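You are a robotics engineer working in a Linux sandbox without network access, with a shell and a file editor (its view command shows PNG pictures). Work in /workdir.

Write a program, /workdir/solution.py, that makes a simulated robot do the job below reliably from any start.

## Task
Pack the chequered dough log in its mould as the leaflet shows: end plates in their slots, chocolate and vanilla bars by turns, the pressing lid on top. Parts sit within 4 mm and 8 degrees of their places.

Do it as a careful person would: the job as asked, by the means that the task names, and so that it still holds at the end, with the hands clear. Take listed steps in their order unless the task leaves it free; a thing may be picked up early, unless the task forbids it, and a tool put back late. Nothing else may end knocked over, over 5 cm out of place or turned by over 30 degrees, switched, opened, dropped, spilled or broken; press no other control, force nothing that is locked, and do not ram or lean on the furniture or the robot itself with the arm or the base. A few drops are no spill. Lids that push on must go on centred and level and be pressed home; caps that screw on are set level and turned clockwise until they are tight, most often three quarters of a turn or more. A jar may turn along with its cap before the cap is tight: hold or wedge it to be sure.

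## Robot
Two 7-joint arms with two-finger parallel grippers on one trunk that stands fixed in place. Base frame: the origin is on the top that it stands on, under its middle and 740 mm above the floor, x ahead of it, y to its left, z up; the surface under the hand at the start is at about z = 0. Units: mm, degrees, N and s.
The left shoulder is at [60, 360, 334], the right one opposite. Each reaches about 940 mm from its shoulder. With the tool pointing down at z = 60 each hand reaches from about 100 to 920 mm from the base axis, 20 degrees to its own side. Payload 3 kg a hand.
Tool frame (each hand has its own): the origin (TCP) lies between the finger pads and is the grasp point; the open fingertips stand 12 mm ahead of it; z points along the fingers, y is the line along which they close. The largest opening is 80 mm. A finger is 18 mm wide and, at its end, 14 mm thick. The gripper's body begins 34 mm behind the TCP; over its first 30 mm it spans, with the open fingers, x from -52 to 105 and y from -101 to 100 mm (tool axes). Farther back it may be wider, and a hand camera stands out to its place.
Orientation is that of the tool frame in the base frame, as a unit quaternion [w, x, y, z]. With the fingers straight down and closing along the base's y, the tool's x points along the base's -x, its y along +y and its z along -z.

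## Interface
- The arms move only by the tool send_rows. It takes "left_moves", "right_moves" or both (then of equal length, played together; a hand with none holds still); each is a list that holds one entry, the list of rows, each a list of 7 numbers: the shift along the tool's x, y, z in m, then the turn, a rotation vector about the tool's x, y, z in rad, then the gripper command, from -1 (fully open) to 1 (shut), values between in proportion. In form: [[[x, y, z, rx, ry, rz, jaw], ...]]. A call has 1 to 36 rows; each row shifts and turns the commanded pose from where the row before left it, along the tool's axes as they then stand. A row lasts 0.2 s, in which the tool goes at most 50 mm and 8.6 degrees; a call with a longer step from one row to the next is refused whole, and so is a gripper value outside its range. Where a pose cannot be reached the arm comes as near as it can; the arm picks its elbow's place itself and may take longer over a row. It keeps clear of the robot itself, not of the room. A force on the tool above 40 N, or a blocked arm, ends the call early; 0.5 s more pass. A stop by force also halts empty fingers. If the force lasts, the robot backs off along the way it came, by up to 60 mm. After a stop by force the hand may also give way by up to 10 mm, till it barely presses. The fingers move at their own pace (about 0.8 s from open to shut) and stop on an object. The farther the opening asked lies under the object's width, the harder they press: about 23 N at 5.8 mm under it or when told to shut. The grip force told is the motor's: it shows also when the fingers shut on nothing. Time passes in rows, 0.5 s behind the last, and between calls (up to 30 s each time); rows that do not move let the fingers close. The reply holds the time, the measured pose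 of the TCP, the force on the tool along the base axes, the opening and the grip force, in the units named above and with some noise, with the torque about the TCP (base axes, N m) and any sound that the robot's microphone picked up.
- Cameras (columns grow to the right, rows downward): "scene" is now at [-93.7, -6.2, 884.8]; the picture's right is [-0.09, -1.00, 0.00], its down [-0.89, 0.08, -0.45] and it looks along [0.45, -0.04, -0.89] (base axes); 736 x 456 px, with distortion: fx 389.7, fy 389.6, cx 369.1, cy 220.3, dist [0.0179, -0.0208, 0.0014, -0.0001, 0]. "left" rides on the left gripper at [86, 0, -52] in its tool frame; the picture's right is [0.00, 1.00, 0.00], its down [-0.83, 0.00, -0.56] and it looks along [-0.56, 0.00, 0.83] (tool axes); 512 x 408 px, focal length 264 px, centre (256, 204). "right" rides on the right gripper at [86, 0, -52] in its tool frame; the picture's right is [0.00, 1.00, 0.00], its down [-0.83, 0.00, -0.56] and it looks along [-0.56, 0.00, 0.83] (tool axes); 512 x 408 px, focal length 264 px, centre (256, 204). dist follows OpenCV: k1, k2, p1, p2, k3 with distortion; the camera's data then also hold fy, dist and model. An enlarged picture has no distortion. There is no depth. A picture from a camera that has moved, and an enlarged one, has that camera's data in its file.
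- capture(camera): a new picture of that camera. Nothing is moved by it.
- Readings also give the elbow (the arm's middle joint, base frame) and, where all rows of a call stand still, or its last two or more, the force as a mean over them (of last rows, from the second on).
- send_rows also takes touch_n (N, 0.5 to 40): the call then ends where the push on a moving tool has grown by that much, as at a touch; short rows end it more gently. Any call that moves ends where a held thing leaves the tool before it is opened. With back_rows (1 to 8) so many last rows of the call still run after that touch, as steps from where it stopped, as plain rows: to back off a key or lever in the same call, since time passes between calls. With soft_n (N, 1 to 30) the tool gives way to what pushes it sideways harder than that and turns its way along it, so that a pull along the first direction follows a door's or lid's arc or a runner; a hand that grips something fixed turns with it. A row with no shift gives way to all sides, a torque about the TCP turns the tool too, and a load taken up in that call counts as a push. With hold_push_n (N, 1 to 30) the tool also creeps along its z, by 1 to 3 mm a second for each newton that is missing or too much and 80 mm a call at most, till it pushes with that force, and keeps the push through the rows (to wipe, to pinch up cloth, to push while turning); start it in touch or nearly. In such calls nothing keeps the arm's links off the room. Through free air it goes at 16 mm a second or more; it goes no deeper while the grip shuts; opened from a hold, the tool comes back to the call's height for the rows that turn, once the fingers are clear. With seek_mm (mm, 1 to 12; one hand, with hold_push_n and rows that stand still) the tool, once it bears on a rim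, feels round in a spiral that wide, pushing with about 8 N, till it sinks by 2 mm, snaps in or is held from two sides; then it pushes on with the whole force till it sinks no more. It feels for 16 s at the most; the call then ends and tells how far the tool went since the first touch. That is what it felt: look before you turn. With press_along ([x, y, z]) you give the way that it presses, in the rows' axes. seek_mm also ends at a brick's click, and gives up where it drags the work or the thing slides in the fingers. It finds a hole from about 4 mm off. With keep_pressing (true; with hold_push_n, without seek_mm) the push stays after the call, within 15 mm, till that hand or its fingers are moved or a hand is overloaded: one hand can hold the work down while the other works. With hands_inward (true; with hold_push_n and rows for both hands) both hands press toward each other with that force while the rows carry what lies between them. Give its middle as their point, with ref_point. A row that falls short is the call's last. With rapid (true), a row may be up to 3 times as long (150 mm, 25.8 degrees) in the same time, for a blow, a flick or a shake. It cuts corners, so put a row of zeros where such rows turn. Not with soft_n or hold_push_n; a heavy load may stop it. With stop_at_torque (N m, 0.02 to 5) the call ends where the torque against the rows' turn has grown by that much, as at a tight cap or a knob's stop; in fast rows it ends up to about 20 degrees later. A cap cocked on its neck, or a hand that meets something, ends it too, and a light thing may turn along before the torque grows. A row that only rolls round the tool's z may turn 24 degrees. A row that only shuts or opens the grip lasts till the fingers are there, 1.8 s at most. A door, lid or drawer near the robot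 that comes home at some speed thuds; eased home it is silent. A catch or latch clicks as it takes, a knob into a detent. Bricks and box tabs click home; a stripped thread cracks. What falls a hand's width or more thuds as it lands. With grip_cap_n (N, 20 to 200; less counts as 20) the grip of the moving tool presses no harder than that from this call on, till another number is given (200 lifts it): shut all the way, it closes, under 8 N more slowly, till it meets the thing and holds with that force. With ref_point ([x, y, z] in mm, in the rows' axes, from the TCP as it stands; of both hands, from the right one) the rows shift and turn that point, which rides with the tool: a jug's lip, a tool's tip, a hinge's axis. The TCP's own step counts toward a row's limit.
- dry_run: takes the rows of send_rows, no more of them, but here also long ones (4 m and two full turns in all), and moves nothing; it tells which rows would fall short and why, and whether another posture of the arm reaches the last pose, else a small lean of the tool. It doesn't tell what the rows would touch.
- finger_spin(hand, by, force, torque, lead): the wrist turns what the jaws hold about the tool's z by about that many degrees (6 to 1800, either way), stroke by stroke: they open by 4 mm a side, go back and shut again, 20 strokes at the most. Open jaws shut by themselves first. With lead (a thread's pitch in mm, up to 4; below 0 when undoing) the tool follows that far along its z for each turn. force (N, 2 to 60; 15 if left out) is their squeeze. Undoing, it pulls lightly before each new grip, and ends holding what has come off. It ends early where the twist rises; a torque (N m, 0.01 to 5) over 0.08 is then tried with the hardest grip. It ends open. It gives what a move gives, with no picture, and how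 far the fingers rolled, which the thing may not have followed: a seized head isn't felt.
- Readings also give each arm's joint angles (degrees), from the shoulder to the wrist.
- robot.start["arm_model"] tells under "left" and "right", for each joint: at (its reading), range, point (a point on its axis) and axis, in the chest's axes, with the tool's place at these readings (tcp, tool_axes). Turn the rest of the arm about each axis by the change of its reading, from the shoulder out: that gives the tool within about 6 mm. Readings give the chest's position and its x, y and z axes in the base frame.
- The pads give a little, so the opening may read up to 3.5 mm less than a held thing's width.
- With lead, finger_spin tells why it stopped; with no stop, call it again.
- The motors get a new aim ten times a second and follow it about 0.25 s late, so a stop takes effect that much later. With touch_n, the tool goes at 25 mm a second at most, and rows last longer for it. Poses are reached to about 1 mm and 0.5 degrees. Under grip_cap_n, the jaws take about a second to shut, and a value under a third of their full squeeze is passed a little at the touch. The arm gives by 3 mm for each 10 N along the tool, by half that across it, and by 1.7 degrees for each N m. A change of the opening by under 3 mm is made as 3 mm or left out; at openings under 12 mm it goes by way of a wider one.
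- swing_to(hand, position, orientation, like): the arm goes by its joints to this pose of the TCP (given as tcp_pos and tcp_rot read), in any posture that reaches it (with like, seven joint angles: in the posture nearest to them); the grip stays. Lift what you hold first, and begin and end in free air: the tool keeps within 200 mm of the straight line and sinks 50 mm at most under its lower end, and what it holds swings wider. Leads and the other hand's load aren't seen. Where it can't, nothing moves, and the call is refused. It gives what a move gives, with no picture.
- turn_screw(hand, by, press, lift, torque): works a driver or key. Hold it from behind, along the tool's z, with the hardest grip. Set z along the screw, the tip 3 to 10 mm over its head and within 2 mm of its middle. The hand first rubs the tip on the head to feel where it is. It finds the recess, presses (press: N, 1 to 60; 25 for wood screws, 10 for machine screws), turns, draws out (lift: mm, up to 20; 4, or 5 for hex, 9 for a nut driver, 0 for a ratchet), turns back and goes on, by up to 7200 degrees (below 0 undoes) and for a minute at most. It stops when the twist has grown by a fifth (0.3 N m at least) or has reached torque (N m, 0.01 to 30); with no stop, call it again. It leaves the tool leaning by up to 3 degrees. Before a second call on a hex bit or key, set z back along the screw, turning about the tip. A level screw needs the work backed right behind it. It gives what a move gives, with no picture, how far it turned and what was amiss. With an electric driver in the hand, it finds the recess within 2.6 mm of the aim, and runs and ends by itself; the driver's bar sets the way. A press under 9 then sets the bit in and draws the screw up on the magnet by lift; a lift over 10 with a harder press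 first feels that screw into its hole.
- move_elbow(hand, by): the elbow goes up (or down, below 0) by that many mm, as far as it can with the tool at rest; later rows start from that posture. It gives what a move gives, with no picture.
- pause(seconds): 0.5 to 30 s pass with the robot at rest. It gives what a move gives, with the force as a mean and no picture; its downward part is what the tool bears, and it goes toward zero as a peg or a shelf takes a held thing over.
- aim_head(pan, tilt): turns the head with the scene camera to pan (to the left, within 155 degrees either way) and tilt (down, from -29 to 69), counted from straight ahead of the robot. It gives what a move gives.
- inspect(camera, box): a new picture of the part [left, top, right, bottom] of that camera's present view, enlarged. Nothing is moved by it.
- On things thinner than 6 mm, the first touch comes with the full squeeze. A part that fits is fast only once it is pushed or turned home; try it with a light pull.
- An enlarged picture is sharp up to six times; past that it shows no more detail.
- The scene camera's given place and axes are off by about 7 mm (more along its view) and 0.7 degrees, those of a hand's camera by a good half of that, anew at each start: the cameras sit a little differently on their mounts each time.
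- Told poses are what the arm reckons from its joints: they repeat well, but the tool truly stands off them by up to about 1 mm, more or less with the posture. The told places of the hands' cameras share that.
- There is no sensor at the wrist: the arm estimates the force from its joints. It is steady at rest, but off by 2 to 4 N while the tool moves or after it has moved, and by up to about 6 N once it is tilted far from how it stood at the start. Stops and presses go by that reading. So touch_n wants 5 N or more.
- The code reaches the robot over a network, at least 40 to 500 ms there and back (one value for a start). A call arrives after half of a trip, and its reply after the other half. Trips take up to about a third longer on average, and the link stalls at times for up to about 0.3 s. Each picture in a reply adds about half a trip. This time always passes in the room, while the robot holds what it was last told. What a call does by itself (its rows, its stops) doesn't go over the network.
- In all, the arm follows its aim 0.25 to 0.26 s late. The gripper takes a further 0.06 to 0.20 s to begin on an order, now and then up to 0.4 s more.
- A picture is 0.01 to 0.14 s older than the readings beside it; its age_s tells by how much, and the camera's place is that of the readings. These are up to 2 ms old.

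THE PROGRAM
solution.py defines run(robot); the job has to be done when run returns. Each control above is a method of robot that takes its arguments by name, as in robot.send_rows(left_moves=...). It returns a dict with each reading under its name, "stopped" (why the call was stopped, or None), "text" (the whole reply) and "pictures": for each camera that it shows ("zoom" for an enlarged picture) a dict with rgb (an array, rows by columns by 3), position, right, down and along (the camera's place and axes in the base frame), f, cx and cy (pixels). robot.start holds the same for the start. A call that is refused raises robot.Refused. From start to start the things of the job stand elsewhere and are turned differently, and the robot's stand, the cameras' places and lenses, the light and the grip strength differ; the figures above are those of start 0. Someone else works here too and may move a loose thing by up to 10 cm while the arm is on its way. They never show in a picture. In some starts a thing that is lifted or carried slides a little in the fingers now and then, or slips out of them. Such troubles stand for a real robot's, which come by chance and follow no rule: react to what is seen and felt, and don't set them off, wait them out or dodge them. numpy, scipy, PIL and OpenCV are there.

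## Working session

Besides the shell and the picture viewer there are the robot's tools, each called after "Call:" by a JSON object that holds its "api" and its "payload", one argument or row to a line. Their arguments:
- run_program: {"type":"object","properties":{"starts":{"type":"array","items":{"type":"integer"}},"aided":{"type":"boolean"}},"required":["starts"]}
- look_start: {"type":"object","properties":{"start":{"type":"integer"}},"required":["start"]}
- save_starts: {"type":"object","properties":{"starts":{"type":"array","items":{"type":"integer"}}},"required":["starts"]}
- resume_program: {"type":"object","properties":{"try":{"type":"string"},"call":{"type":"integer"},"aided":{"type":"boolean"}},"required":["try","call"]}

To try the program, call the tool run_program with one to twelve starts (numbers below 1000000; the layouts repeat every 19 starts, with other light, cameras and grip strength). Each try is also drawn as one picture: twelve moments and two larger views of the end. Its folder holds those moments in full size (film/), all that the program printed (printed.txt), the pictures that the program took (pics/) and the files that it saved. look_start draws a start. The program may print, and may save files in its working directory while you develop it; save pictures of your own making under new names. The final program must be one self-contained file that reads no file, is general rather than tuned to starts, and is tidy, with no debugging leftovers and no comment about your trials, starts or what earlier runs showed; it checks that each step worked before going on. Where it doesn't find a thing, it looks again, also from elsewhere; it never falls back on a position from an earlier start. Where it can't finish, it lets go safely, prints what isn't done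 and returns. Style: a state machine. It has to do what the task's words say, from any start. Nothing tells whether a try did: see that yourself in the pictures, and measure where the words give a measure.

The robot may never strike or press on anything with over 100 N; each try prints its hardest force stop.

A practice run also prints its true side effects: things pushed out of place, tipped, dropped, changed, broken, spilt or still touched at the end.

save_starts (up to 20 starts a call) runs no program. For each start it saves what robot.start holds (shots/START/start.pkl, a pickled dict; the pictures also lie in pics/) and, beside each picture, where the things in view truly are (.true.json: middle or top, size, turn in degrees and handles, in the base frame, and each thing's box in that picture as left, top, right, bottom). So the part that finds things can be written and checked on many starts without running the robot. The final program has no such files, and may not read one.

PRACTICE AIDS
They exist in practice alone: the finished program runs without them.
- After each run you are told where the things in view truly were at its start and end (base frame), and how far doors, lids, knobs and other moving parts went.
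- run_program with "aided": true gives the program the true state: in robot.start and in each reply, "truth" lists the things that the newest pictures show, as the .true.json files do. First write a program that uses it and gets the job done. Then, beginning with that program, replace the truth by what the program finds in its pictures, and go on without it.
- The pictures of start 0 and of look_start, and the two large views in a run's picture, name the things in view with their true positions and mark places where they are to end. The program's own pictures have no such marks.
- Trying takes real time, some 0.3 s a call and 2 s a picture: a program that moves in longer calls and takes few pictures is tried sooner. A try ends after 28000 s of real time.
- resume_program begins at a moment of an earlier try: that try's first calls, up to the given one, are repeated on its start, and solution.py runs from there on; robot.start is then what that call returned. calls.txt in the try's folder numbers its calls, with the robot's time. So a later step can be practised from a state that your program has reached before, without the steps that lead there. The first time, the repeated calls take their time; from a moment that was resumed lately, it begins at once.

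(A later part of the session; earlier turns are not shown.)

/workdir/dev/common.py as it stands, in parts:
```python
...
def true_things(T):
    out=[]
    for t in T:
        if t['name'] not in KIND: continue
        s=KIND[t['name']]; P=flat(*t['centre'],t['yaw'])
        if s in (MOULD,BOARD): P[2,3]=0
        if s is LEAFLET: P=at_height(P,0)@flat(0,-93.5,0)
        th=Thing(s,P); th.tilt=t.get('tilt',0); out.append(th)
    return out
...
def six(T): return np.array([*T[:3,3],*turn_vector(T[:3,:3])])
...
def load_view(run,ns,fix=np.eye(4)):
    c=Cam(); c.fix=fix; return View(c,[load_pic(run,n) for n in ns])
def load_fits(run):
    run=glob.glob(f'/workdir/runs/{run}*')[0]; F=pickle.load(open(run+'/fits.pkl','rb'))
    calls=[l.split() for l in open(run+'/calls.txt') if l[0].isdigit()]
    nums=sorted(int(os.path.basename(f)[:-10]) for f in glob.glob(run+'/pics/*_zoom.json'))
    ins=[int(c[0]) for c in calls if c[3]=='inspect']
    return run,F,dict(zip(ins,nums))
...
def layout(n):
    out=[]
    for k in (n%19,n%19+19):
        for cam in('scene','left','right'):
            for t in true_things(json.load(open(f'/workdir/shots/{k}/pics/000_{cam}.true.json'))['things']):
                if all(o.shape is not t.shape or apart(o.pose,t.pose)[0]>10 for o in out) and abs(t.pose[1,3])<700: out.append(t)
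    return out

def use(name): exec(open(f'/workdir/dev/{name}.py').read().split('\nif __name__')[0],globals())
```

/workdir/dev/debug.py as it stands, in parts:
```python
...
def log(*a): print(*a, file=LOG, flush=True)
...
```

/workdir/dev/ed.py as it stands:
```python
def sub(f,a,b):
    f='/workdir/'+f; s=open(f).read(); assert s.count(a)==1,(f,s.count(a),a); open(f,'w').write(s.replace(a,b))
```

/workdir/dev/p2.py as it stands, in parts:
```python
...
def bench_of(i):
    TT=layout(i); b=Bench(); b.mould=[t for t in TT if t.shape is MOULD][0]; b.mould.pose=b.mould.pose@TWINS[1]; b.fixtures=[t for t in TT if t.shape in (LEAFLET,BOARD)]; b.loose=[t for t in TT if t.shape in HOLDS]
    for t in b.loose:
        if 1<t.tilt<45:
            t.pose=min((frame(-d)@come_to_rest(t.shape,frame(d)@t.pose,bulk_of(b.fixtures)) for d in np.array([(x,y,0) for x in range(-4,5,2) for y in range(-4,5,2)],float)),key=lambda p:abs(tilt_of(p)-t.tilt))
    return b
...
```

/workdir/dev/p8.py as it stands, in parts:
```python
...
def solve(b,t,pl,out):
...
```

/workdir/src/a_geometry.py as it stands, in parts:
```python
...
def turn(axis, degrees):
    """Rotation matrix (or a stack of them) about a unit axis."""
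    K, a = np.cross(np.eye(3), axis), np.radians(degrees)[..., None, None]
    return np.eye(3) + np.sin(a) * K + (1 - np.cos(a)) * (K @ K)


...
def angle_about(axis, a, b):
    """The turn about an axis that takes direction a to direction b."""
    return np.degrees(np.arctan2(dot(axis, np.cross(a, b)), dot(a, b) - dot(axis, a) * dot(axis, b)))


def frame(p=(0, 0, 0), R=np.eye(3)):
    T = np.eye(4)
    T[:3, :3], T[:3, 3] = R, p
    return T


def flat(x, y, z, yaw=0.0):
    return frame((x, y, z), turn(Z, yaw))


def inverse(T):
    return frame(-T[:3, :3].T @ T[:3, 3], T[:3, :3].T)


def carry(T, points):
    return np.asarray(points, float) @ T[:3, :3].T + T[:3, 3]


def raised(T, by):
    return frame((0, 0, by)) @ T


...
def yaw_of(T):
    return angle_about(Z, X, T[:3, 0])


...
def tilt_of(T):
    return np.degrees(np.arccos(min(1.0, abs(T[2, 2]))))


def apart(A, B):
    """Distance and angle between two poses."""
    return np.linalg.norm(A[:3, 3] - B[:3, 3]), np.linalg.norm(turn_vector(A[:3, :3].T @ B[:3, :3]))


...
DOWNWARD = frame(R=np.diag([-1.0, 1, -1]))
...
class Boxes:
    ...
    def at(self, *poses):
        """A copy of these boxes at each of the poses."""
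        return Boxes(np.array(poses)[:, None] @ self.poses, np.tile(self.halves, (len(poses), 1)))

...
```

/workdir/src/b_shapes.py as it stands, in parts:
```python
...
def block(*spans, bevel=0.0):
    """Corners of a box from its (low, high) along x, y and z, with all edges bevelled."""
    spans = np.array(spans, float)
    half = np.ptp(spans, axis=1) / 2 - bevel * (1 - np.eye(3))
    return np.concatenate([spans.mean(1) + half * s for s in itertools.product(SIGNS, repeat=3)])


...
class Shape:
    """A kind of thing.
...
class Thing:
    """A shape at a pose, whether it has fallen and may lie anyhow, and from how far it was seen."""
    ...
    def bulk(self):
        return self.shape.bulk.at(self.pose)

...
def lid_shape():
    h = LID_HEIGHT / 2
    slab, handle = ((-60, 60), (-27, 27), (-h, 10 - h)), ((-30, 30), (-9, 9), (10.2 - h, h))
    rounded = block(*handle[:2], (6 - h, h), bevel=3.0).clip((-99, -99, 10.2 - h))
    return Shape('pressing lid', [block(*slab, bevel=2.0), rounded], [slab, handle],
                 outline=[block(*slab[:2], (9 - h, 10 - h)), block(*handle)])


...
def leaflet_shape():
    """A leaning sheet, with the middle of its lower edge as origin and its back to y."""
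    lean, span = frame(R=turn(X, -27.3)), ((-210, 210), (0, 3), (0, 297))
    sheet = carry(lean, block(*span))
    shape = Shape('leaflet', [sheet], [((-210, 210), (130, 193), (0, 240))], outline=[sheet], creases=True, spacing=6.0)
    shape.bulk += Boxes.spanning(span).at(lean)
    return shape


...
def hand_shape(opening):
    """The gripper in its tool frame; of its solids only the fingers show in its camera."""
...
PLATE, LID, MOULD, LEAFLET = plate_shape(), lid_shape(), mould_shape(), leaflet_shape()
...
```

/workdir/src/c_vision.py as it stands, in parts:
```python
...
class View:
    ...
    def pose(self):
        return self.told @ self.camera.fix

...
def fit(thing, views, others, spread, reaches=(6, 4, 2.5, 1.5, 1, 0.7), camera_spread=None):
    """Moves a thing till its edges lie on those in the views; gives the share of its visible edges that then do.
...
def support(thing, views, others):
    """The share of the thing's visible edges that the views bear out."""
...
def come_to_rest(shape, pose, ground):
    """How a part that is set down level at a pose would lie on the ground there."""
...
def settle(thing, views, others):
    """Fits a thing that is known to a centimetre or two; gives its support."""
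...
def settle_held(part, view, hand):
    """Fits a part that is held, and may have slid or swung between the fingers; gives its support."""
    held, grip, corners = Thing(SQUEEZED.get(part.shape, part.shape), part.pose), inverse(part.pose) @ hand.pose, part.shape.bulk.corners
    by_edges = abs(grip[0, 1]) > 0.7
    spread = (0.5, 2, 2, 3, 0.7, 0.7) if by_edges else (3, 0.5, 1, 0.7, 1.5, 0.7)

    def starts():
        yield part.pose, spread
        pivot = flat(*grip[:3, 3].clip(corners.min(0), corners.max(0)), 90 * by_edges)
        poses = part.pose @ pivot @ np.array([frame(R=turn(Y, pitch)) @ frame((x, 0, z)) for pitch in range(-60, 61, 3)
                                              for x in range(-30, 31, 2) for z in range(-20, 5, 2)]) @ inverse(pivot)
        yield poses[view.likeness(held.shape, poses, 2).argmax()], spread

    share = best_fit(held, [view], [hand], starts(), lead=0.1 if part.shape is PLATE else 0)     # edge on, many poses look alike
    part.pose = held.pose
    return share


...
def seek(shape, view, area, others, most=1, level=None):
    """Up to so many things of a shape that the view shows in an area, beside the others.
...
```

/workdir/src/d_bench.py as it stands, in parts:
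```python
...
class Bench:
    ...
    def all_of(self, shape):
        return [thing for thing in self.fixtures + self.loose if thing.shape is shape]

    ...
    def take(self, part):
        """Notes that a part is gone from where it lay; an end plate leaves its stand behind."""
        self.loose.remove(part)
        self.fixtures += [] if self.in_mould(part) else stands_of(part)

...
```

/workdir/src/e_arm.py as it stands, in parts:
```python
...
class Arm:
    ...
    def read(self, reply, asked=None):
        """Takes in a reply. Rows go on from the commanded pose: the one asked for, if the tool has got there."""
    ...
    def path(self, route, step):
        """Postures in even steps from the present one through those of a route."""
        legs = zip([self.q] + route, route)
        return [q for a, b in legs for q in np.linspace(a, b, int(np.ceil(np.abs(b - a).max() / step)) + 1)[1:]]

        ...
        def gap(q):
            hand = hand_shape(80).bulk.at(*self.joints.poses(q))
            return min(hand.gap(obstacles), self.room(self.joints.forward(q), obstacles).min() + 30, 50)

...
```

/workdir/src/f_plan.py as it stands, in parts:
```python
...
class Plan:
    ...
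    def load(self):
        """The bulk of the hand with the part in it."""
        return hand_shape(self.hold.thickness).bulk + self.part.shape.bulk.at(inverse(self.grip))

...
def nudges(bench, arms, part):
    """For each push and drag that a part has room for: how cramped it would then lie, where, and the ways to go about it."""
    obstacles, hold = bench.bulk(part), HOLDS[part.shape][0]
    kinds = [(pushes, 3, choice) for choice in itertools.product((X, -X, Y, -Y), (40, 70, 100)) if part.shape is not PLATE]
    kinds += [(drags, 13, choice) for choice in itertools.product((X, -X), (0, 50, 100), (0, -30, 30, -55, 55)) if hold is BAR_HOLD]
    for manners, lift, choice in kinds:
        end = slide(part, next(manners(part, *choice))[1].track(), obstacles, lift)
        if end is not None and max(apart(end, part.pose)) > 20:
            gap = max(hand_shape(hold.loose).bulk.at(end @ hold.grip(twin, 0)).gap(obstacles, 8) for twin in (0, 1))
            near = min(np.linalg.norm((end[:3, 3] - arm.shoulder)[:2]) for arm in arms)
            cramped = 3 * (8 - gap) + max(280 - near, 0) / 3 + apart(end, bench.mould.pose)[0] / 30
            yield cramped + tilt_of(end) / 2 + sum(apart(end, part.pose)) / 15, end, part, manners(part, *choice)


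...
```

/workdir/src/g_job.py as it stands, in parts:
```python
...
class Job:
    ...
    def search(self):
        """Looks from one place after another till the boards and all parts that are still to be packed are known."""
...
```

View /workdir/dev/a.png

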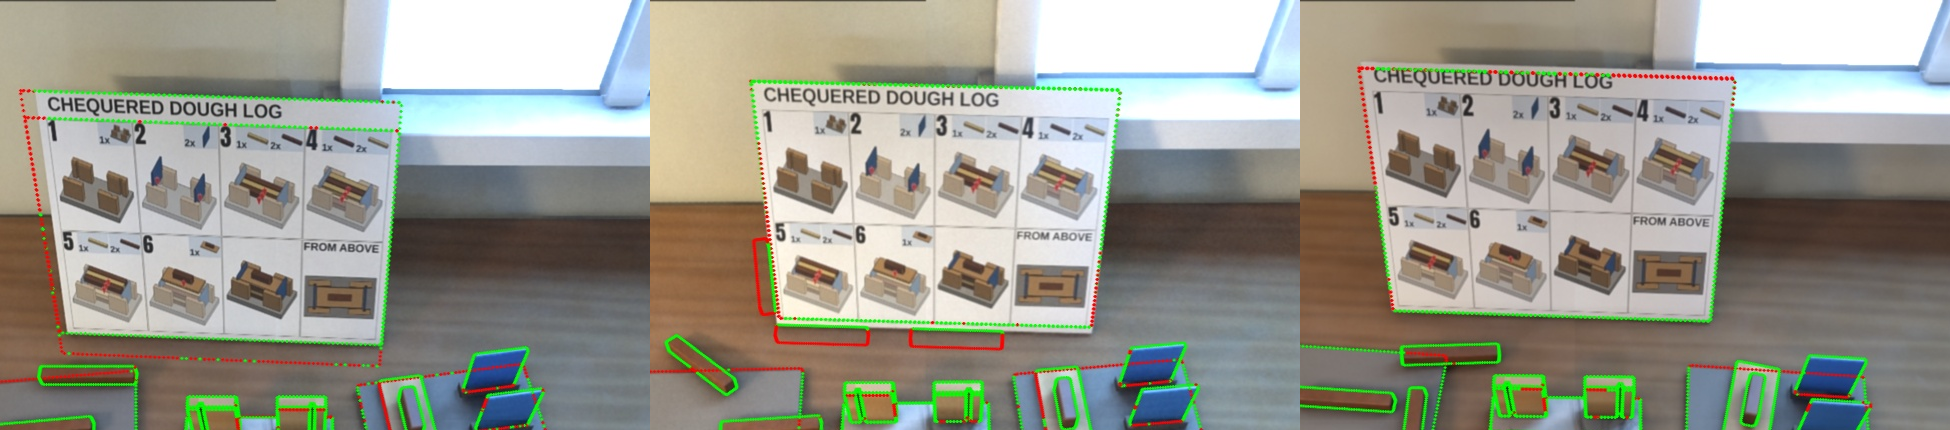

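```bash
cd /workdir; python - <<'E'
import json
for k in (0,5,9):
    for t in json.load(open(f'shots/{k}/pics/000_scene.true.json'))['things']:
        if t['name']=='leaflet': print(t)
E
cat > dev/l4.py <<'E'
exec(open('/workdir/dev/common.py').read())
def leaf(lean,H,W):
    T,span=frame(R=turn(X,-lean)),((-W/2,W/2),(0,3),(0,H)); sheet=carry(T,block(*span))
    return Shape('leaflet',[sheet],[((-210,210),(130,193),(0,240))],outline=[sheet],creases=True,spacing=6.0)
D=[]
for r in sorted(glob.glob('runs/038_*')+glob.glob('runs/040_*')):
    run,F,ix=load_fits(os.path.basename(r)); f=[f for f in F if f[2]=='leaflet'][-1]
    v=load_view(run,[ix[f[0]-k] for k in (3,2,1,0)],f[5]); v.camera.corrected=True
    n=int(r.split('start')[1]); D.append((n,v,[t for t in layout(n) if t.shape is LEAFLET][0].pose,f[3]))
if __name__=='__main__':
  for lean,H,W in [(27.3,297,420),(27.3,305,420),(27.3,310,420),(30,297,420),(32,297,420),(34,297,420),(30,305,420),(25,305,420)]:
    s=leaf(lean,H,W); out=[]
    for n,v,P,_ in D:
        t=Thing(s,P); sh=fit(t,[v],[],(10,10,.3,.01,.01,4),(7,5,3,2,1.2,.8)); out.append((sh,*(inverse(P)@t.pose)[:2,3]))
    print(lean,H,W,np.mean(out,0),np.std(out,0),flush=True)
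E
export OMP_NUM_THREADS=1 OPENBLAS_NUM_THREADS=1; python dev/l4.py
```

```text
{'name': 'leaflet', 'centre': [656.0, 74.0, 133.0], 'size': [420.0, 193.0, 265.0], 'yaw': -91.0, 'tilt': 0, 'foot_top_z': [0.0, 265.0], 'box': [221, 32, 392, 160]}
{'name': 'leaflet', 'centre': [652.0, 97.0, 133.0], 'size': [420.0, 193.0, 265.0], 'yaw': -92.0, 'tilt': 0, 'foot_top_z': [0.0, 265.0], 'box': [253, 26, 426, 150]}
{'name': 'leaflet', 'centre': [581.0, -9.0, 133.0], 'size': [420.0, 193.0, 265.0], 'yaw': -85.0, 'tilt': 0, 'foot_top_z': [0.0, 265.0], 'box': [287, 39, 469, 166]}
27.3 297 420 [ 0.62  0.1  -0.09] [0.03 1.55 0.92]
27.3 305 420 [ 0.88  0.21 -0.23] [0.02 1.55 0.93]
27.3 310 420 [ 0.64  0.81 -3.59] [0.11 1.98 2.29]
30 297 420 [ 0.54  0.73 -1.47] [0.04 1.86 0.97]
32 297 420 [ 0.45  1.11 -0.33] [0.1  2.13 1.68]
34 297 420 [ 0.65 -0.25  3.39] [0.11 3.01 2.45]
30 305 420 [ 0.87  0.19 -5.45] [0.05 1.58 0.9 ]
25 305 420 [0.57 0.37 3.02] [0.07 1.68 1.4 ]
```

```bash
cd /workdir; cat > dev/l5.py <<'E'
exec(open('/workdir/dev/common.py').read()); use('l4')
for lean,H,W in [(28.5,305,420),(29.5,303,420),(29.5,305,420),(29.5,305,423),(31,303,420),(30,306,420)]:
    s=leaf(lean,H,W); out=[]
    for n,v,P,_ in D:
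        t=Thing(s,P@frame((0,-3,0))); sh=fit(t,[v],[],(10,10,.3,.01,.01,4),(7,5,3,2,1.2,.8)); out.append((sh,*(inverse(P)@t.pose)[:2,3]))
    print(lean,H,W,np.mean(out,0),np.std(out,0),flush=True)
E
export OMP_NUM_THREADS=1 OPENBLAS_NUM_THREADS=1; python dev/l5.py
```

```text
28.5 305 420 [ 0.76  0.28 -1.66] [0.05 1.56 0.97]
29.5 303 420 [ 0.93  0.17 -0.74] [0.04 1.6  0.94]
29.5 305 420 [ 0.82  0.23 -4.43] [0.05 1.58 0.92]
29.5 305 423 [ 0.64  0.14 -2.78] [0.06 1.41 1.25]
31 303 420 [ 0.64 -0.27 -2.26] [0.04 1.63 1.17]
30 306 420 [ 0.95  0.18 -6.44] [0.03 1.59 0.91]
```

```bash
cd /workdir; python - <<'E'
exec(open('dev/ed.py').read())
sub('src/b_shapes.py',"frame(R=turn(X, -27.3)), ((-210, 210), (0, 3), (0, 297))","frame(R=turn(X, -29.8)), ((-210, 210), (0, 3), (0, 304.5))")
sub('dev/common.py',"flat(0,-93.5,0)","flat(0,-97,0)")
E
cat > dev/l6.py <<'E'
exec(open('/workdir/dev/common.py').read()); use('l4')
A=np.array([[380,-500],[720,500]])
for n,v,P,_ in D:
    fix=v.camera.fix; v.camera.fix=np.eye(4); v.camera.corrected=False
    a=seek(LEAFLET,v,A,[]); s=f'{n} first '+(f'{six(inverse(P)@a[0].pose)[[0,1,2,5]]} {support(a[0],[v],[]):.2f}' if a else 'NONE')
    v.camera.fix=fix; v.camera.corrected=True
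    if a: sh=settle(a[0],[v],[]); s+=f' settle {six(inverse(P)@a[0].pose)[[0,1,5]]} {sh:.2f}'
    t0=time.time(); b=seek(LEAFLET,v,A,[]); s+=' seek '+(f'{six(inverse(P)@b[0].pose)[[0,1,5]]} {support(b[0],[v],[]):.2f} {time.time()-t0:.1f}s' if b else 'NONE')
    print(s,flush=True)
E
export OMP_NUM_THREADS=1 OPENBLAS_NUM_THREADS=1; python dev/l6.py
```

```text
101 first [-6.61 10.64  6.09 -1.49] 0.93 settle [-0.69  1.04 -0.  ] 0.79 seek [-0.67  1.02  0.  ] 0.80 1.2s
103 first [ -7.04 -13.36   2.08  -0.65] 0.77 settle [-0.16  0.86  0.18] 0.78 seek [-0.12  0.88  0.2 ] 0.78 1.2s
104 first [18.69 -6.39 -9.12  0.7 ] 0.82 settle [ 0.93 -1.38 -0.13] 0.78 seek [ 0.9  -1.32 -0.14] 0.78 0.9s
106 first [ 4.73 -8.7   6.99  0.92] 0.96 settle [ 1.26 -1.81  0.04] 0.89 seek [ 1.25 -1.79  0.04] 0.89 1.0s
107 first [ 0.01 -8.41 -9.92  0.32] 0.78 settle [ 2.18 -0.55 -0.58] 0.83 seek [ 2.21 -0.54 -0.57] 0.82 1.1s
109 first [  0.78 -10.27   1.91   0.78] 0.84 settle [-1.77  0.05  0.06] 0.78 seek [-1.75  0.13  0.06] 0.77 1.1s
110 first [-7.38  2.51 -4.79  0.66] 0.88 settle [ 1.43 -0.77  0.71] 0.78 seek [ 1.44 -0.73  0.71] 0.78 1.1s
111 first [-2.85  1.17 -6.98  0.51] 0.81 settle [-0.6   0.53  0.6 ] 0.80 seek [-0.6   0.52  0.6 ] 0.80 1.0s
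113 first [ 7.7  -4.81  4.74  0.35] 0.93 settle [-0.69 -0.73  0.13] 0.89 seek [-0.7  -0.72  0.13] 0.89 1.2s
95 first [ -3.36   8.09 -16.3   -0.38] 0.81 settle [ 1.94 -0.63 -0.46] 0.79 seek [ 1.94 -0.62 -0.47] 0.79 1.2s
96 first [-18.19  13.67   1.93  -0.08] 0.94 settle [ 2.88 -0.47  0.15] 0.78 seek [ 2.88 -0.5   0.15] 0.78 1.0s
98 first [ 1.42 -2.91 -8.61 -0.59] 0.81 settle [-1.07 -0.11  0.1 ] 0.88 seek [-1.06 -0.07  0.1 ] 0.87 1.1s
114 first [ 4.25 -0.2  11.84 -1.38] 0.76 settle [-0.5  -0.02 -0.37] 0.74 seek [-0.48 -0.02 -0.36] 0.73 1.2s
115 first [ 6.94  0.86 -6.93  0.5 ] 0.91 settle [-0.7  -2.14  0.56] 0.88 seek [-0.7  -2.13  0.56] 0.88 0.9s
116 first [ 0.86 11.46  2.95  0.05] 0.84 settle [ 2.68 -1.26 -0.15] 0.78 seek [ 2.69 -1.29 -0.14] 0.78 0.9s
117 first [17.72  0.69 -6.39 -0.02] 0.88 settle [-2.18 -0.42 -0.42] 0.81 seek [-2.19 -0.41 -0.42] 0.81 0.9s
118 first [-0.75  2.29 -7.67 -0.16] 0.80 settle [-2.52 -1.28 -0.49] 0.78 seek [-2.51 -1.27 -0.48] 0.78 1.0s
119 first [ -6.98  -7.94 -18.52  -0.61] 0.88 settle [ 0.66 -2.4  -0.73] 0.78 seek [ 0.66 -2.35 -0.72] 0.78 1.2s
120 first [-20.82  -2.3   -2.55  -0.82] 0.81 settle [-0.48  0.3   0.11] 0.79 seek [-0.47  0.27  0.12] 0.79 1.2s
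121 first [  3.86   1.42 -12.99  -0.3 ] 0.77 settle [ 2.19 -0.96 -0.8 ] 0.83 seek [ 2.18 -0.84 -0.8 ] 0.83 1.1s
```

```bash
cd /workdir; cat > dev/p15.py <<'E'
exec(open('/workdir/dev/common.py').read()); use('p8')
def case(k):
    rng=np.random.default_rng(k); b=bench_of(int(rng.integers(19))); n=int(rng.choice([8,10,10])); L=b.all_of(LEAFLET)[0]
    for pl in b.places[:n]: b.take(min(b.all_of(pl.shape),key=lambda t:t.pose[0,3])); pl.sits=pl.pose
    t=max(b.all_of(b.places[n].shape),key=lambda t:t.pose[0,3]); ob=b.bulk(t); P=t.pose
    b.loose=[q for q in b.loose if q is t or q.shape is not t.shape]; ob=b.bulk(t)
    for _ in range(3000):
        r,a=100*rng.random()**.5,rng.random()*6.283
        T=come_to_rest(t.shape,flat(P[0,3]+r*np.cos(a),P[1,3]+r*np.sin(a),25,yaw_of(P)+rng.normal()*20),ob)
        B=t.shape.bulk.at(raised(T,1.5))
        if tilt_of(T)<20 and B.gap(ob)>-1 and B.gap(L.bulk)<45: t.pose=T; return b,t,b.places[n]
if __name__=='__main__':
  for k in range(int(sys.argv[1]),int(sys.argv[2])):
    if not (c:=case(k)): continue
    b,t,pl=c; L=b.all_of(LEAFLET)[0]; t0=time.time(); out=[t.pose[:3,3],round(yaw_of(t.pose)%180),'L',carry(inverse(L.pose),t.pose[:3,3])[:2],f'g{t.bulk.gap(L.bulk):.0f}']; p=solve(b,t,pl,out)
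    print(k,*out,f'{p.arm.name[0]}{p.cost:.0f}' if p else 'NONE',f'{time.time()-t0:.0f}s',flush=True)
E
export OMP_NUM_THREADS=1 OPENBLAS_NUM_THREADS=1; (timeout 550 python dev/p15.py 0 30 > dev/o1.out &) ; timeout 550 python dev/p15.py 30 60 > dev/o2.out; cat dev/o1.out dev/o2.out
```

```text
0 [522. 257.   9.] 78 L [-226.   -9.] g3 Dl0/0>[476. 303.] l5 8s
1 [459. 180.  19.] 179 L [-253.  -98.] g38 l7 0s
2 [463. 342.  15.] 71 L [-258.  -20.] g28 l15 0s
3 [415. 241.  15.] 144 L [-157.  -68.] g14 Dl32/15>[418. 306.] l9 22s
4 [467. 237.   9.] 2 L [-158.  -61.] g1 Pl8/0>[468. 197.] l7 7s
5 [574. 171.   9.] 109 L [-270.   26.] g21 l11 0s
6 [500. 190.  19.] 167 L [-265.  -58.] g36 l8 0s
7 [541. 317.   9.] 53 L [-305.   21.] g43 l8 0s
8 [486. 305.  19.] 25 L [-226.  -42.] g25 l3 0s
9 [538. 205.  15.] 146 L [-282.  -21.] g34 l8 0s
10 [523. 192.  15.] 43 L [-261.   -7.] g36 Pl7/0>[472. 144.] l7 4s
11 [497. 243.  15.] 107 L [-270.  -75.] g44 l10 0s
12 [541. 234.   9.] 100 L [-308.  -11.] g38 l3 0s
13 [520. 317.  15.] 66 L [-306.    1.] g40 l8 0s
14 [548. 248.   9.] 95 L [-280.  -24.] g13 l7 0s
15 [532. 306.   9.] 72 L [-294.   12.] g25 l17 0s
16 [492. 247.  18.] 172 L [-122.  -59.] g1 l7 0s
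17 [494. 154.  18.] 34 L [-224.  -37.] g24 l25 0s
18 [561. 214.   9.] 86 L [-182.   30.] g1 NONE 5s
19 [553. 238.   9.] 110 L [-312.    1.] g43 l7 0s
20 [521. 291.   9.] 82 L [-260.   -9.] g8 Dl10/15>[490. 287.] l1 7s
21 [520. 261.   9.] 107 L [-160.  -40.] g13 Dl15/15>[494. 245.] l6 11s
22 [569. 227.   9.] 57 L [-294.   40.] g30 Dl0/0>[539. 236.] l6 5s
23 [504. 114.   9.] 101 L [-38. -55.] g34 Dl32/45>[486. 212.] l12 13s
24 [586. 305.   9.] 34 L [-236.   17.] g2 Dl17/15>[526. 331.] l3 9s
25 [461. 261.  16.] 124 L [-280.    1.] g13 l2 0s
26 [460. 206.  19.] 35 L [-176.  -72.] g20 l6 0s
27 [529. 237.   9.] 77 L [-160.  -33.] g14 Pl4/0>[550. 334.] l15 20s
28 [497.  40.   9.] 91 L [-136.  -47.] g35 Pl8/0>[498.   0.] Pr14/12>[497.  40.] Pr9/0>[498.   0.] Pl15/12>[497.  40.] Pl11/12>[498.   0.] Pr11/12>[497.  40.] NONE 68s
29 [539. 321.   9.] 66 L [-309.   20.] g41 l4 0s
30 [522. 195.   9.] 77 L [-224.  -45.] g37 l39 0s
31 [480. 204.  19.] 132 L [-80. -73.] g27 Dr3/0>[446. 241.] l6 15s
32 [509. 296.  16.] 63 L [-266.  -22.] g40 Dl1/0>[479. 303.] l1 11s
33 [494. 314.  19.] 81 L [-284.  -36.] g39 l5 0s
34 [500. 249.  16.] 59 L [-248.  -28.] g39 Pl5/0>[463. 189.] l4 6s
35 [506. 192.   9.] 89 L [-191.  -26.] g15 Dl20/30>[452. 228.] l12 13s
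36 [498. 267.   9.] 56 L [-193.  -69.] g41 Pl4/0>[475. 234.] l2 6s
37 [476.  56.  18.] 165 L [-262.  -71.] g32 l9 0s
38 [549. 290.   9.] 65 L [-262.   -9.] g20 l26 0s
39 [476. 157.  19.] 110 L [-161.  -55.] g31 Dr4/0>[450. 140.] l8 6s
40 [464. 231.  19.] 154 L [-107.  -88.] g32 l6 0s
41 [550. 196.   9.] 111 L [-294.    0.] g25 l7 0s
42 [513. 229.   9.] 98 L [-227.  -17.] g4 l45 1s
43 [518. 275.   9.] 122 L [-288.   59.] g42 Pl4/0>[484. 253.] l6 6s
44 [513. 103.   9.] 93 L [-199.  -33.] g18 Dl10/15>[456. 134.] l2 9s
45 [519. 324.   9.] 78 L [-312.    0.] g42 Dl15/15>[550. 325.] l6 5s
46 [454. 251.  16.] 114 L [-270.   -7.] g1 l6 0s
47 [494. 197.   9.] 84 L [-196.  -38.] g26 Dl20/30>[443. 237.] l12 15s
48 [515. 199.   9.] 113 L [-227.  -52.] g15 Dl11/30>[484. 194.] l6 4s
49 [503. 209.  17.] 128 L [-132.  -59.] g16 l39 1s
50 [560. 184.   9.] 34 L [-252.   30.] g11 Pl14/12>[643. 240.] Pl25/42>[587. 323.] l8 41s
51 [536. 171.   9.] 82 L [-99. -26.] g12 Pl6/0>[522.  72.] Pl4/0>[516.  32.] Pr15/12>[522.  72.] Pr5/0>[516.  32.] Pl15/12>[522.  72.] Pl9/12>[516.  32.] NONE 75s
52 [456. 244.  19.] 113 L [-249.  -68.] g40 l12 0s
53 [584. 231.   9.] 46 L [-298.   56.] g40 Dl0/0>[557. 246.] l3 7s
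54 [520. 254.   9.] 83 L [-152.  -40.] g27 Pl4/0>[532. 353.] l8 14s
55 [457. 161.  19.] 131 L [-166.  -72.] g30 l11 0s
56 [491. 219.  19.] 118 L [-304.  -27.] g37 l11 0s
57 [471. 307.  19.] 97 L [-308.  -53.] g41 l12 0s
58 [499. 259.   9.] 100 L [-274.   39.] g19 l8 0s
59 [525. 165.   9.] 64 L [-234.   -6.] g8 Dl5/15>[490. 220.] l5 9s
```

```bash
cd /workdir; python - <<'E'
exec(open('dev/ed.py').read())
sub('src/f_plan.py',"(40, 70, 100)) if","(40, 70, 100, 170, 250)) if")
E
cat > dev/h7.py <<'E'
exec(open('/workdir/dev/common.py').read())
D=[]
for r in sorted(glob.glob('runs/040_*')+glob.glob('runs/038_*')):
    run,F,ix=load_fits(os.path.basename(r))
    for f in F:
        if f[2]=='pressing lid' and f[1]=='settle_held':
            end='040' in r; v=load_view(run,[ix[f[0]]],f[5]); H=f[6][0][1]
            D.append((r[-3:],f[0],end,v,Thing(hand_shape(60 if end else 18),H),f[3],f[4]))
def trial(shape,lead,show=True):
    for r,n,end,v,hand,first,last in D:
        g=inverse(first)@hand.pose
        if end:   # the lid sat square in the fingers in all of these, but for the last grip of 117
            if r=='117' and n>700: continue
            first=hand.pose@inverse(frame((0,*g[1:3,3]*(0,0)+(0,10)))@flat(0,0,0,90*np.sign(-g[0,1]*-1)*-1 if 0 else angle_about(Z,Y,g[:3,1]))@DOWNWARD)
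        t=Thing(shape,first); s=settle_held(t,v,hand)
        print(r,n,'end' if end else 'side',f'{s:.2f}',six(inverse(first)@t.pose))
if __name__=='__main__':
    np.set_printoptions(precision=1)
    LID.creases=sys.argv[1]=='1'; trial(LID,0)
E
export OMP_NUM_THREADS=1 OPENBLAS_NUM_THREADS=1; (for k in 18 28 51; do python dev/p15.py $k $((k+1)); done > dev/o1.out &) ; python dev/h7.py 0 > dev/o2.out; python dev/h7.py 1 > dev/o3.out; paste dev/o2.out dev/o3.out | cut -c1-150; cat dev/o1.out
```

```text
101 407 side 0.95 [ 1.4 -0.2  1.2 -0.3 -0.5 -0. ]	101 407 side 0.60 [ 1.4 -0.2  1.3 -0.4 -0.6 -0.1]
101 410 side 0.92 [ 0.1  0.1  0.   0.1  0.  -0.1]	101 410 side 0.63 [ 0.1  0.   0.1  0.2 -0.1 -0.1]
103 393 side 0.91 [-1.9 -0.5  1.1  0.2  0.9 -0.1]	103 393 side 0.62 [-1.9 -0.4  1.3  0.1  1.2  0.1]
103 396 side 0.94 [-0.1  0.1  0.1 -0.5  0.1  0. ]	103 396 side 0.64 [-0.3  0.2  0.4 -0.4  1.  -0.1]
104 440 side 0.88 [-1.5  0.   0.8 -0.3  0.4  0.2]	104 440 side 0.63 [-0.1  0.   0.8 -0.3  0.4  0.1]
104 443 side 0.94 [-0.1  0.   0.   0.2 -0.2 -0. ]	104 443 side 0.67 [-0.1  0.1  0.1  0.2  0.4 -0.1]
106 415 side 0.92 [-1.3  0.3  0.2  0.1  0.5 -0.1]	106 415 side 0.61 [-1.3  0.3  0.3  0.   0.9 -0. ]
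106 418 side 0.94 [-0.   0.   0.  -0.4 -0.1 -0.1]	106 418 side 0.63 [-0.   0.   0.2 -0.3  0.7 -0.1]
107 472 side 0.90 [ 1.6  0.   1.1  0.  -0.7  0.3]	107 472 side 0.57 [ 3.1  0.   1.4  0.1 -0.3  0.4]
107 475 side 0.96 [ 0.1 -0.   0.   0.3  0.1 -0.1]	107 475 side 0.62 [ 0.2 -0.1  0.2  0.3 -0.6 -0.2]
109 443 side 0.93 [-0.1  0.8  0.  -0.4  0.4 -0.6]	109 443 side 0.67 [-0.6  0.8  0.8  0.1 -0.  -0.5]
109 446 side 0.94 [-0.3  0.1  0.5  0.  -0.6  0.3]	109 446 side 0.70 [-0.9  0.1  0.7 -0.1 -1.6  0.4]
110 485 side 0.95 [-1.4  0.2  1.1 -0.1  0.1  0. ]	110 485 side 0.66 [-1.4  0.2  1.4 -0.1  0.2 -0.1]
110 488 side 0.94 [-0.2  0.  -0.   0.1  0.4 -0.1]	110 488 side 0.62 [-2.3 -0.   0.3  0.1 -0.  -0.1]
111 444 side 0.92 [-1.2  0.1  0.4 -0.6 -0.4 -0. ]	111 444 side 0.63 [-1.2  0.1  0.7 -0.5  0.1 -0.2]
111 447 side 0.93 [-0.1 -0.   0.1 -0.1  0.3 -0.2]	111 447 side 0.62 [-0.1  0.   0.2 -0.3  1.3  0. ]
113 503 side 0.90 [-1.3  0.3  1.  -0.5  0.3 -0.3]	113 503 side 0.67 [-1.3  0.2  1.2 -0.5  0.2 -0.2]
t95 440 side 0.92 [-1.8  0.7  0.7 -0.   0.5 -0.2]	t95 440 side 0.54 [-1.9  0.7  0.8  0.   1.2 -0. ]
t95 443 side 0.92 [-0.2 -0.   0.2 -0.3  0.2  0.1]	t95 443 side 0.61 [-0.3  0.   0.4 -0.4  0.8  0. ]
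t96 407 side 0.88 [-1.9  0.8  0.6  0.2  0.3  0. ]	t96 407 side 0.65 [-1.9  0.9  0.7  0.1  0.5 -0. ]
t96 410 side 0.98 [-0.3 -0.   0.3  0.  -0.   0. ]	t96 410 side 0.69 [-0.2  0.   0.3 -0.1  0.4  0. ]
t98 431 side 0.91 [-1.4 -0.3  0.5 -0.   0.5 -0.3]	t98 431 side 0.59 [ 0.  -0.4  0.6 -0.3  0.1 -0.4]
t98 434 side 0.96 [-0.  -0.  -0.  -0.2 -0.1 -0.1]	t98 434 side 0.61 [-0.1  0.   0.2 -0.2  0.6 -0.2]
114 470 end 0.78 [ 0.1 -2.1  1.1 -0.4 -0.1  0. ]	114 470 end 0.62 [ 0.1 -2.1  1.2 -0.5 -0.1  0.1]
114 473 end 0.87 [ 0.1 -2.   0.9 -0.6 -0.  -0.2]	114 473 end 0.56 [ 0.1 -2.   1.2 -1.  -0.  -0. ]
115 404 end 0.75 [-0.2 -0.6  1.6  0.   0.1 -0.1]	115 404 end 0.70 [-0.1 -0.5  1.6 -1.6  0.2 -0. ]
115 407 end 0.77 [-0.2 -0.6  1.4 -0.5 -0.  -0.2]	115 407 end 0.64 [-0.  -0.6  1.6 -1.6  0.2  0.1]
116 516 end 0.71 [-0.1  1.6  1.4  0.2  0.1  0.2]	116 516 end 0.67 [-0.1  1.5  1.5  0.5  0.1  0.2]
116 519 end 0.92 [ 0.1  1.8  1.1  1.1  0.3 -0.2]	116 519 end 0.63 [-0.1  2.1  1.4  0.8  0.1 -0.3]
116 521 end 0.80 [0.  1.5 1.1 1.  0.3 0.2]	116 521 end 0.60 [-0.1  1.6  1.4  1.   0.2  0.4]
117 580 end 0.72 [-0.1 -2.6  0.2  1.   0.3  0.9]	117 580 end 0.64 [-0.1 -0.9  0.3 -1.4  0.4  0.1]
117 583 end 0.76 [-0.1 -0.9 -0.  -0.6  0.3 -0. ]	117 583 end 0.63 [-0.1 -0.7  0.2 -0.8  0.3  0.1]
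117 585 end 0.79 [ -0.2  -7.8   2.4 -40.8   0.1   0.2]	117 585 end 0.65 [-0.1 -0.9  0.2 -0.6  0.2  0.2]
117 587 end 0.66 [-0.1 -1.1  0.1 -0.4  0.3  0. ]	117 587 end 0.61 [-0.1 -0.8  0.1 -0.7  0.2 -0.1]
117 631 end 0.73 [-0.1  0.4  0.4  0.8  0.2 -0.3]	117 631 end 0.65 [ 0.   0.8  1.2  0.5 -0.2  0.1]
117 634 end 0.90 [ 0.2  1.   0.9  1.1 -0.1 -0.1]	117 634 end 0.63 [ 0.2  1.2  1.2  0.7 -0.  -0.1]
118 490 end 0.75 [-0.3 -1.1  0.8  0.7  0.   0. ]	118 490 end 0.65 [-0.3 -1.   0.8 -0.6  0.   0. ]
118 493 end 0.72 [-0.1 -0.9  0.7  0.   0.2 -0.2]	118 493 end 0.66 [-0.1 -0.9  0.7 -0.3  0.2 -0.2]
120 440 end 0.80 [-0.3  1.9  0.6  0.7 -0.1  0.2]	120 440 end 0.67 [-0.2  1.9  0.8  1.4 -0.1  0.2]
120 443 end 0.82 [-0.1  1.6  0.5  0.7 -0.  -0.2]	120 443 end 0.59 [-0.   1.2  0.7  1.   0.1 -0. ]
121 462 end 0.79 [-0.2 -1.2  0.6  0.   0.  -0. ]	121 462 end 0.68 [-0.2 -1.3  0.8 -1.4  0.  -0. ]
121 465 end 0.80 [ 0.  -1.3  0.5 -0.1  0.  -0.1]	121 465 end 0.64 [ 0.  -1.2  0.7 -0.7  0.1 -0.1]
18 [561. 214.   9.] 86 L [-182.   30.] g1 NONE 9s
28 [497.  40.   9.] 91 L [-136.  -47.] g35 Pl8/0>[498.   0.] Pr14/12>[497.  40.] Pr9/0>[498.   0.] Pl15/12>[497.  40.] Pl11/12>[498.   0.] Pr11/12>[497.  40.] NONE 78s
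51 [536. 171.   9.] 82 L [-99. -26.] g12 Pl9/0>[561. 339.] l6 22s
```

```bash
cd /workdir; cat > dev/h8.py <<'E'
exec(open('/workdir/dev/common.py').read()); use('h7')
def lid(hl=30,hw=9,top=18,hb=3,st=10,sb=2,sl=60,sw=27):
    slab,handle=((-sl,sl),(-sw,sw),(-18,st-18)),((-hl,hl),(-hw,hw),(st+.2-18,top))
    return Shape('pressing lid',[block(*slab,bevel=sb),block(*handle[:2],(2-18,top),bevel=hb).clip((-99,-99,st+.2-18))],[slab,handle])
S=[]
for r,n,end,v,hand,first,last in D:
    if (r,n) in(('117',585),('117',587),('117',583),('116',516),('116',519)) or (not end and n%2): continue
    S.append((end,v,hand,last))
def score(**k):
    s=lid(**k); o=[[],[]]
    for end,v,hand,P in S:
        t=Thing(s,P); o[end].append(fit(t,[v],[hand],(.5,2,2,1.5,.7,.7) if end else (3,.5,1,.7,1.5,.7),(1.5,1,.7)))
    return np.mean(o[0]),np.mean(o[1])
k=dict(hl=30,hw=9,top=18,hb=3,st=10,sb=2,sl=60,sw=27); best=score(**k); print(best)
for rnd in range(3):
  for n in k:
    for d in (-.5,.5):
        while 1:
            q=dict(k); q[n]+=d
            if q['sb']<.2 or q['hb']<.2: break
            s=score(**q)
            if sum(s)>sum(best)+.004: k,best=q,s; print(k,np.array(s),flush=True)
            else: break
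E
export OMP_NUM_THREADS=1 OPENBLAS_NUM_THREADS=1; timeout 560 python dev/h8.py; python - <<'E'
import json
for t in json.load(open('/workdir/shots/0/pics/000_scene.true.json'))['things']:
    if 'lid' in t['name']: print(t)
E
```

```text
(np.float64(0.9287723434023998), np.float64(0.7710110027456557))
{'hl': 29.5, 'hw': 9, 'top': 18, 'hb': 3, 'st': 10, 'sb': 2, 'sl': 60, 'sw': 27} [0.94 0.78]
{'hl': 29.5, 'hw': 9, 'top': 17.5, 'hb': 3, 'st': 10, 'sb': 2, 'sl': 60, 'sw': 27} [0.94 0.79]
{'hl': 29.5, 'hw': 9, 'top': 17.5, 'hb': 2.5, 'st': 10, 'sb': 2, 'sl': 60, 'sw': 27} [0.96 0.83]
{'hl': 29.5, 'hw': 9, 'top': 17.5, 'hb': 2.5, 'st': 10, 'sb': 2.5, 'sl': 60, 'sw': 27} [0.96 0.86]
{'hl': 29.5, 'hw': 9, 'top': 17.5, 'hb': 2.5, 'st': 10, 'sb': 2.5, 'sl': 60.5, 'sw': 27} [0.96 0.86]
{'hl': 29.5, 'hw': 9, 'top': 17.5, 'hb': 2.5, 'st': 10, 'sb': 2.5, 'sl': 60.5, 'sw': 26.5} [0.93 0.89]
{'name': 'pressing lid', 'centre': [418.0, -175.0, 28.0], 'size': [120.0, 54.0, 36.0], 'yaw': 167.0, 'tilt': 0, 'foot_top_z': [10.0, 46.0], 'box': [402, 167, 426, 210]}
```

```bash
cd /workdir; python - <<'E'
exec(open('dev/ed.py').read())
sub('src/b_shapes.py',"""    rounded = block(*handle[:2], (6 - h, h), bevel=3.0).clip((-99, -99, 10.2 - h))
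    return Shape('pressing lid', [block(*slab, bevel=2.0), rounded], [slab, handle],""","""    rounded = block((-29.6, 29.6), handle[1], (6 - h, h - 0.4), bevel=2.5).clip((-99, -99, 10.2 - h))
    return Shape('pressing lid', [block(*slab, bevel=2.4), rounded], [slab, handle],""")
sub('src/c_vision.py',"""lead=0.1 if part.shape is PLATE else 0)     # edge on, many poses look alike""","""lead=0.1 * (by_edges or part.shape is PLATE))     # there, many poses look alike""")
sub('src/c_vision.py',"spread = (0.5, 2, 2, 3, 0.7, 0.7) if by_edges","spread = (0.5, 2, 2, 2, 0.7, 0.7) if by_edges")
E
export OMP_NUM_THREADS=1 OPENBLAS_NUM_THREADS=1; python dev/h7.py 0 | grep end
cat > dev/h9.py <<'E'
exec(open('/workdir/dev/common.py').read()); use('h7'); np.set_printoptions(precision=1)
rng=np.random.default_rng(0); bad=0; N=0
for r,n,end,v,hand,first,last in D:
    if not end or (r=='117' and n>700): continue
    g=inverse(first)@hand.pose; t=Thing(LID,hand.pose@inverse(flat(0,0,10,angle_about(Z,Y,g[:3,1]))@DOWNWARD)); s0=settle_held(t,v,hand); P=t.pose
    for k in range(3):
        d=rng.normal(size=3)*(3,2,6); t.pose=P@frame((0,0,10))@frame((0,d[0],d[1]),turn(X,d[2]))@frame((0,0,-10)); s=settle_held(t,v,hand); e=apart(t.pose,P); N+=1
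        if e[0]>1.5 or e[1]>4: bad+=1; print(r,n,d,f'{s0:.2f} {s:.2f}',six(inverse(P)@t.pose))
print(bad,N)
E
python dev/h9.py
```

```text
114 470 end 0.82 [ 0.1 -2.7  1.4 -0.6 -0.1  0. ]
114 473 end 0.95 [-0.1 -2.6  1.3 -0.7 -0.1 -0.3]
115 404 end 0.80 [-0.2 -1.2  1.9 -0.2  0.1 -0.1]
115 407 end 0.85 [-0.3 -1.1  1.7 -0.6 -0.1 -0.3]
116 516 end 0.75 [-0.1  2.2  1.8  0.5  0.2  0.2]
116 519 end 0.93 [-0.   2.4  1.6  0.7  0.2 -0.2]
116 521 end 0.89 [0.1 2.1 1.4 1.1 0.4 0.1]
117 580 end 0.72 [-0.1 -1.7  0.6 -0.4  0.3 -0.1]
117 583 end 0.83 [-0.  -1.5  0.4 -0.6  0.3  0. ]
117 585 end 0.73 [-0.2 -1.6  0.5 -0.3  0.1  0.1]
117 587 end 0.75 [-0.3 -1.6  0.4 -0.6  0.1 -0.1]
117 631 end 0.83 [ 0.2  1.5  1.4  0.9 -0.1  0. ]
117 634 end 0.93 [ 0.2  1.6  1.3  1.1 -0.  -0.2]
118 490 end 0.76 [-0.  -1.6  1.  -0.3  0.3  0.2]
118 493 end 0.82 [-0.1 -1.6  1.  -0.1  0.2 -0.2]
120 440 end 0.84 [-0.3  2.6  0.9  0.9 -0.1  0.3]
120 443 end 0.89 [ 0.1  2.3  0.9  0.7  0.1 -0.3]
121 462 end 0.82 [ 0.  -1.8  0.9 -0.2  0.2  0.1]
121 465 end 0.82 [ 0.1 -1.9  1.  -0.2  0.1 -0. ]
114 470 [ 3.9  1.9 -4.2] 0.82 0.80 [ 0.3  6.3 -0.4 -2.2  0.4  0.3]
114 473 [-7.  -0.4 -7.5] 0.95 0.53 [-0.2 -9.2  0.4 -6.6  0.3  0.6]
116 516 [ 4.5 -2.5  9.1] 0.75 0.65 [  0.   -0.3   0.1 -12.3   0.4  -0.2]
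116 519 [-0.9  2.9 11.8] 0.93 0.73 [-0.2  2.   0.8 11.2  0.   0. ]
117 580 [4.8 2.6 3.8] 0.72 0.72 [-0.   5.6  0.   0.1  0.   0. ]
117 583 [ 3.  -1.2 10.9] 0.83 0.73 [-0.2  0.9 -0.5  8.8  0.1  0.1]
117 585 [-3.8  1.3  3.5] 0.73 0.77 [ 0.1 -2.2  0.1  0.6  0.1 -0.1]
117 585 [ 3.9 -1.5 10.1] 0.73 0.71 [ 0.   0.8 -0.4  8.4  0.1  0.1]
117 631 [-4.2  1.   5.9] 0.83 0.72 [ 0.1 -4.8  0.2  4.3 -0.1  0. ]
117 634 [-6.8  0.8 -3.5] 0.93 0.71 [ 0.2 -7.6  0.5 -1.5  0.2 -0.2]
118 490 [2.2 1.7 7. ] 0.76 0.68 [-0.1  5.5  0.2  1.5 -0.1 -0.2]
120 440 [-7.1  2.5  2. ] 0.84 0.60 [-0.1 -8.4  0.2  0.1 -0.1 -0.1]
120 443 [  1.   -0.7 -11.4] 0.89 0.75 [-0.2 -0.9 -0.3 -9.8  0.1 -0.1]
121 462 [-1.5 -0.  -8.9] 0.82 0.75 [ 0.  -1.1  0.  -8.8 -0.   0. ]
121 465 [-1.6 -0.5 10.9] 0.82 0.71 [-0.1  0.4 -0.1  8.  -0.  -0. ]
121 465 [4.9 1.8 6.4] 0.82 0.80 [ 0.2  5.3 -0.   0.5  0.2  0. ]
16 57
```

```bash
cd /workdir; python - <<'E'
import re,glob
import numpy as np
for f in sorted(glob.glob('runs/03[0-9]*/log.txt')+glob.glob('runs/040*/log.txt')):
    for l in open(f):
        m=re.search(r'settle_held (.*?) (\d\.\d\d) at \[(.*?)\] moved \[(.*?)\](.*)',l)
        if m:
            d=np.array(m[4].split(),float)
            if float(m[2])>.7 and (np.abs(d[:3]).max()>3.5 or np.abs(d[3:]).max()>4): print(f[5:18],m[1],m[2],d,m[5][:60])
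E
cat > dev/h10.py <<'E'
exec(open('/workdir/dev/h8.py').read().split('def score')[0])
import re
TR={}
for r in sorted(glob.glob('runs/040_*')+glob.glob('runs/038_*')):
    for l in open(r+'/log.txt'):
        if m:=re.search(r'v(\d+) settle_held pressing lid .*? at \[(.*?)\].*err \[(.*?)\]',l): TR[r[-3:],int(m[1])]=np.array(m[2].split(),float)-np.array(m[3].split(),float)
S=[(end,v,hand,last,TR[r,n]) for r,n,end,v,hand,first,last in D if (r,n) not in(('117',585),('117',587),('117',583),('116',516),('116',519))]
for k in [{},dict(hb=2.5),dict(hb=2.5,sb=1.5),dict(hb=2.5,sb=2.5),dict(hb=2.5,st=10.5),dict(hb=2.5,sl=60.5),dict(hb=2.5,sl=60.5,sw=27.3),dict(hb=2.5,sl=60.5,st=10.5,sb=2.5),dict(hb=2.5,sl=61,sb=2.5),dict(hb=2.5,hl=30.3,sl=61,sb=2.5)]:
    s=lid(**k); o=[[],[]]
    for end,v,hand,P,tr in S:
        t=Thing(s,P); sh=fit(t,[v],[hand],(.5,2,2,1.5,.7,.7) if end else (3,.5,1,.7,1.5,.7),(1.5,1,1,.7)); o[end].append((sh,*(hand.pose[:3,:3].T@(t.pose[:3,3]-tr))))
    print(k,np.mean(o[0],0),np.mean(o[1],0),np.std(o[1],0),flush=True)
E
export OMP_NUM_THREADS=1 OPENBLAS_NUM_THREADS=1; python dev/h10.py
```

```text
033_start62/l end plate 0.88 [ 6.8  0.2 -1.9  0.8 23.8  0.3]  err [-0.3  5.6 -1.3] 0.5 tilt 23.8/0  
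033_start70/l chocolate bar 0.83 [-7.4 -0.1  2.2 -0.3 -0.3 -0.1]  err [-0.3 -7.6  3.4] 0.2 tilt 0.4/0  
038_start104/ chocolate bar 0.72 [  3.8   0.4   1.7  -0.2 -45.    0.8]  err [ -8.    5.2 113.8] 1.7 tilt 44.9/90  
038_start109/ chocolate bar 0.92 [-1.3 -0.5 -0.4 -0.1  4.6 -0.2]  err [0.2 2.6 0.5] 0.2 tilt 4.5/2  
038_start110/ chocolate bar 0.81 [  0.2   0.7  -2.   -0.  -10.5  -1.2]  err [-1.1 -0.1 -1. ] -0.6 tilt 10.3/0  
038_start95/l chocolate bar 0.96 [-1.2  1.  -4.4 -0.3  2.7  0.2]  err [-1.6 -0.6 -3.7] 0.3 tilt 2.8/0  
040_start116/ pressing lid 0.74 [ 0.7  0.9  0.9 -7.7 -0.1  0.2]  err [-1.4 -1.1  1. ] -0.0 tilt 7.8/0  
040_start116/ pressing lid 0.92 [-0.   0.8  0.1  7.8 -0.1 -0.2]  err [-1.6 -0.7  0.9] -0.8 tilt 7.7/8  
040_start117/ pressing lid 0.80 [ 0.1  0.7 -0.6  6.1  0.  -0.1]  err [ 0.4 -0.2 -0.5] -0.4 tilt 6.0/0  
040_start117/ pressing lid 0.79 [ -0.1  -7.    3.5 -46.7  -0.    0.1]  err [ 6.8 -0.5  3.4] 0.2 tilt 46.8/6  
040_start118/ end plate 0.84 [-13.1  -0.3 -26.2  -0.3  42.    0.1]  err [  1.5 -11.7  -7.2] -0.1 tilt 42.0/1  
040_start118/ end plate 0.85 [  7.8   0.    9.1  -0.4 -46.7  -0.1]  err [-3.8  0.3 -5. ] 0.2 tilt 46.8/42  
{} [ 0.93  0.32 -0.01 -0.6 ] [ 0.77  0.79  0.02 -0.87] [0.06 0.43 0.46 0.46]
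{'hb': 2.5} [ 0.89  0.28 -0.01 -0.42] [ 0.75  0.69 -0.03 -0.66] [0.07 0.45 0.47 0.53]
{'hb': 2.5, 'sb': 1.5} [ 0.89  0.02 -0.01 -0.17] [ 0.77  0.03  0.02 -0.36] [0.07 0.41 0.47 0.49]
{'hb': 2.5, 'sb': 2.5} [ 0.89  0.55 -0.01 -0.68] [ 0.72  1.35 -0.11 -0.94] [0.08 0.46 0.45 0.58]
{'hb': 2.5, 'st': 10.5} [ 0.9   0.21 -0.01 -0.26] [ 0.81  0.4   0.01 -0.36] [0.05 0.44 0.48 0.53]
{'hb': 2.5, 'sl': 60.5} [ 0.95 -0.22 -0.01 -0.38] [ 0.84  0.35  0.02 -0.24] [0.05 0.4  0.52 0.44]
{'hb': 2.5, 'sl': 60.5, 'sw': 27.3} [ 0.9  -0.38 -0.01 -0.01] [ 0.8   0.1   0.03 -0.3 ] [0.06 0.42 0.49 0.46]
{'hb': 2.5, 'sl': 60.5, 'st': 10.5, 'sb': 2.5} [ 0.96 -0.05 -0.01 -0.42] [ 0.82  0.74  0.   -0.3 ] [0.05 0.42 0.52 0.45]
{'hb': 2.5, 'sl': 61, 'sb': 2.5} [ 0.95 -0.49 -0.01 -0.44] [ 0.88  0.69 -0.01 -0.22] [0.07 0.4  0.53 0.43]
{'hb': 2.5, 'hl': 30.3, 'sl': 61, 'sb': 2.5} [ 0.95 -0.47 -0.   -0.51] [ 0.87  0.68 -0.03 -0.19] [0.07 0.4  0.43 0.47]
```

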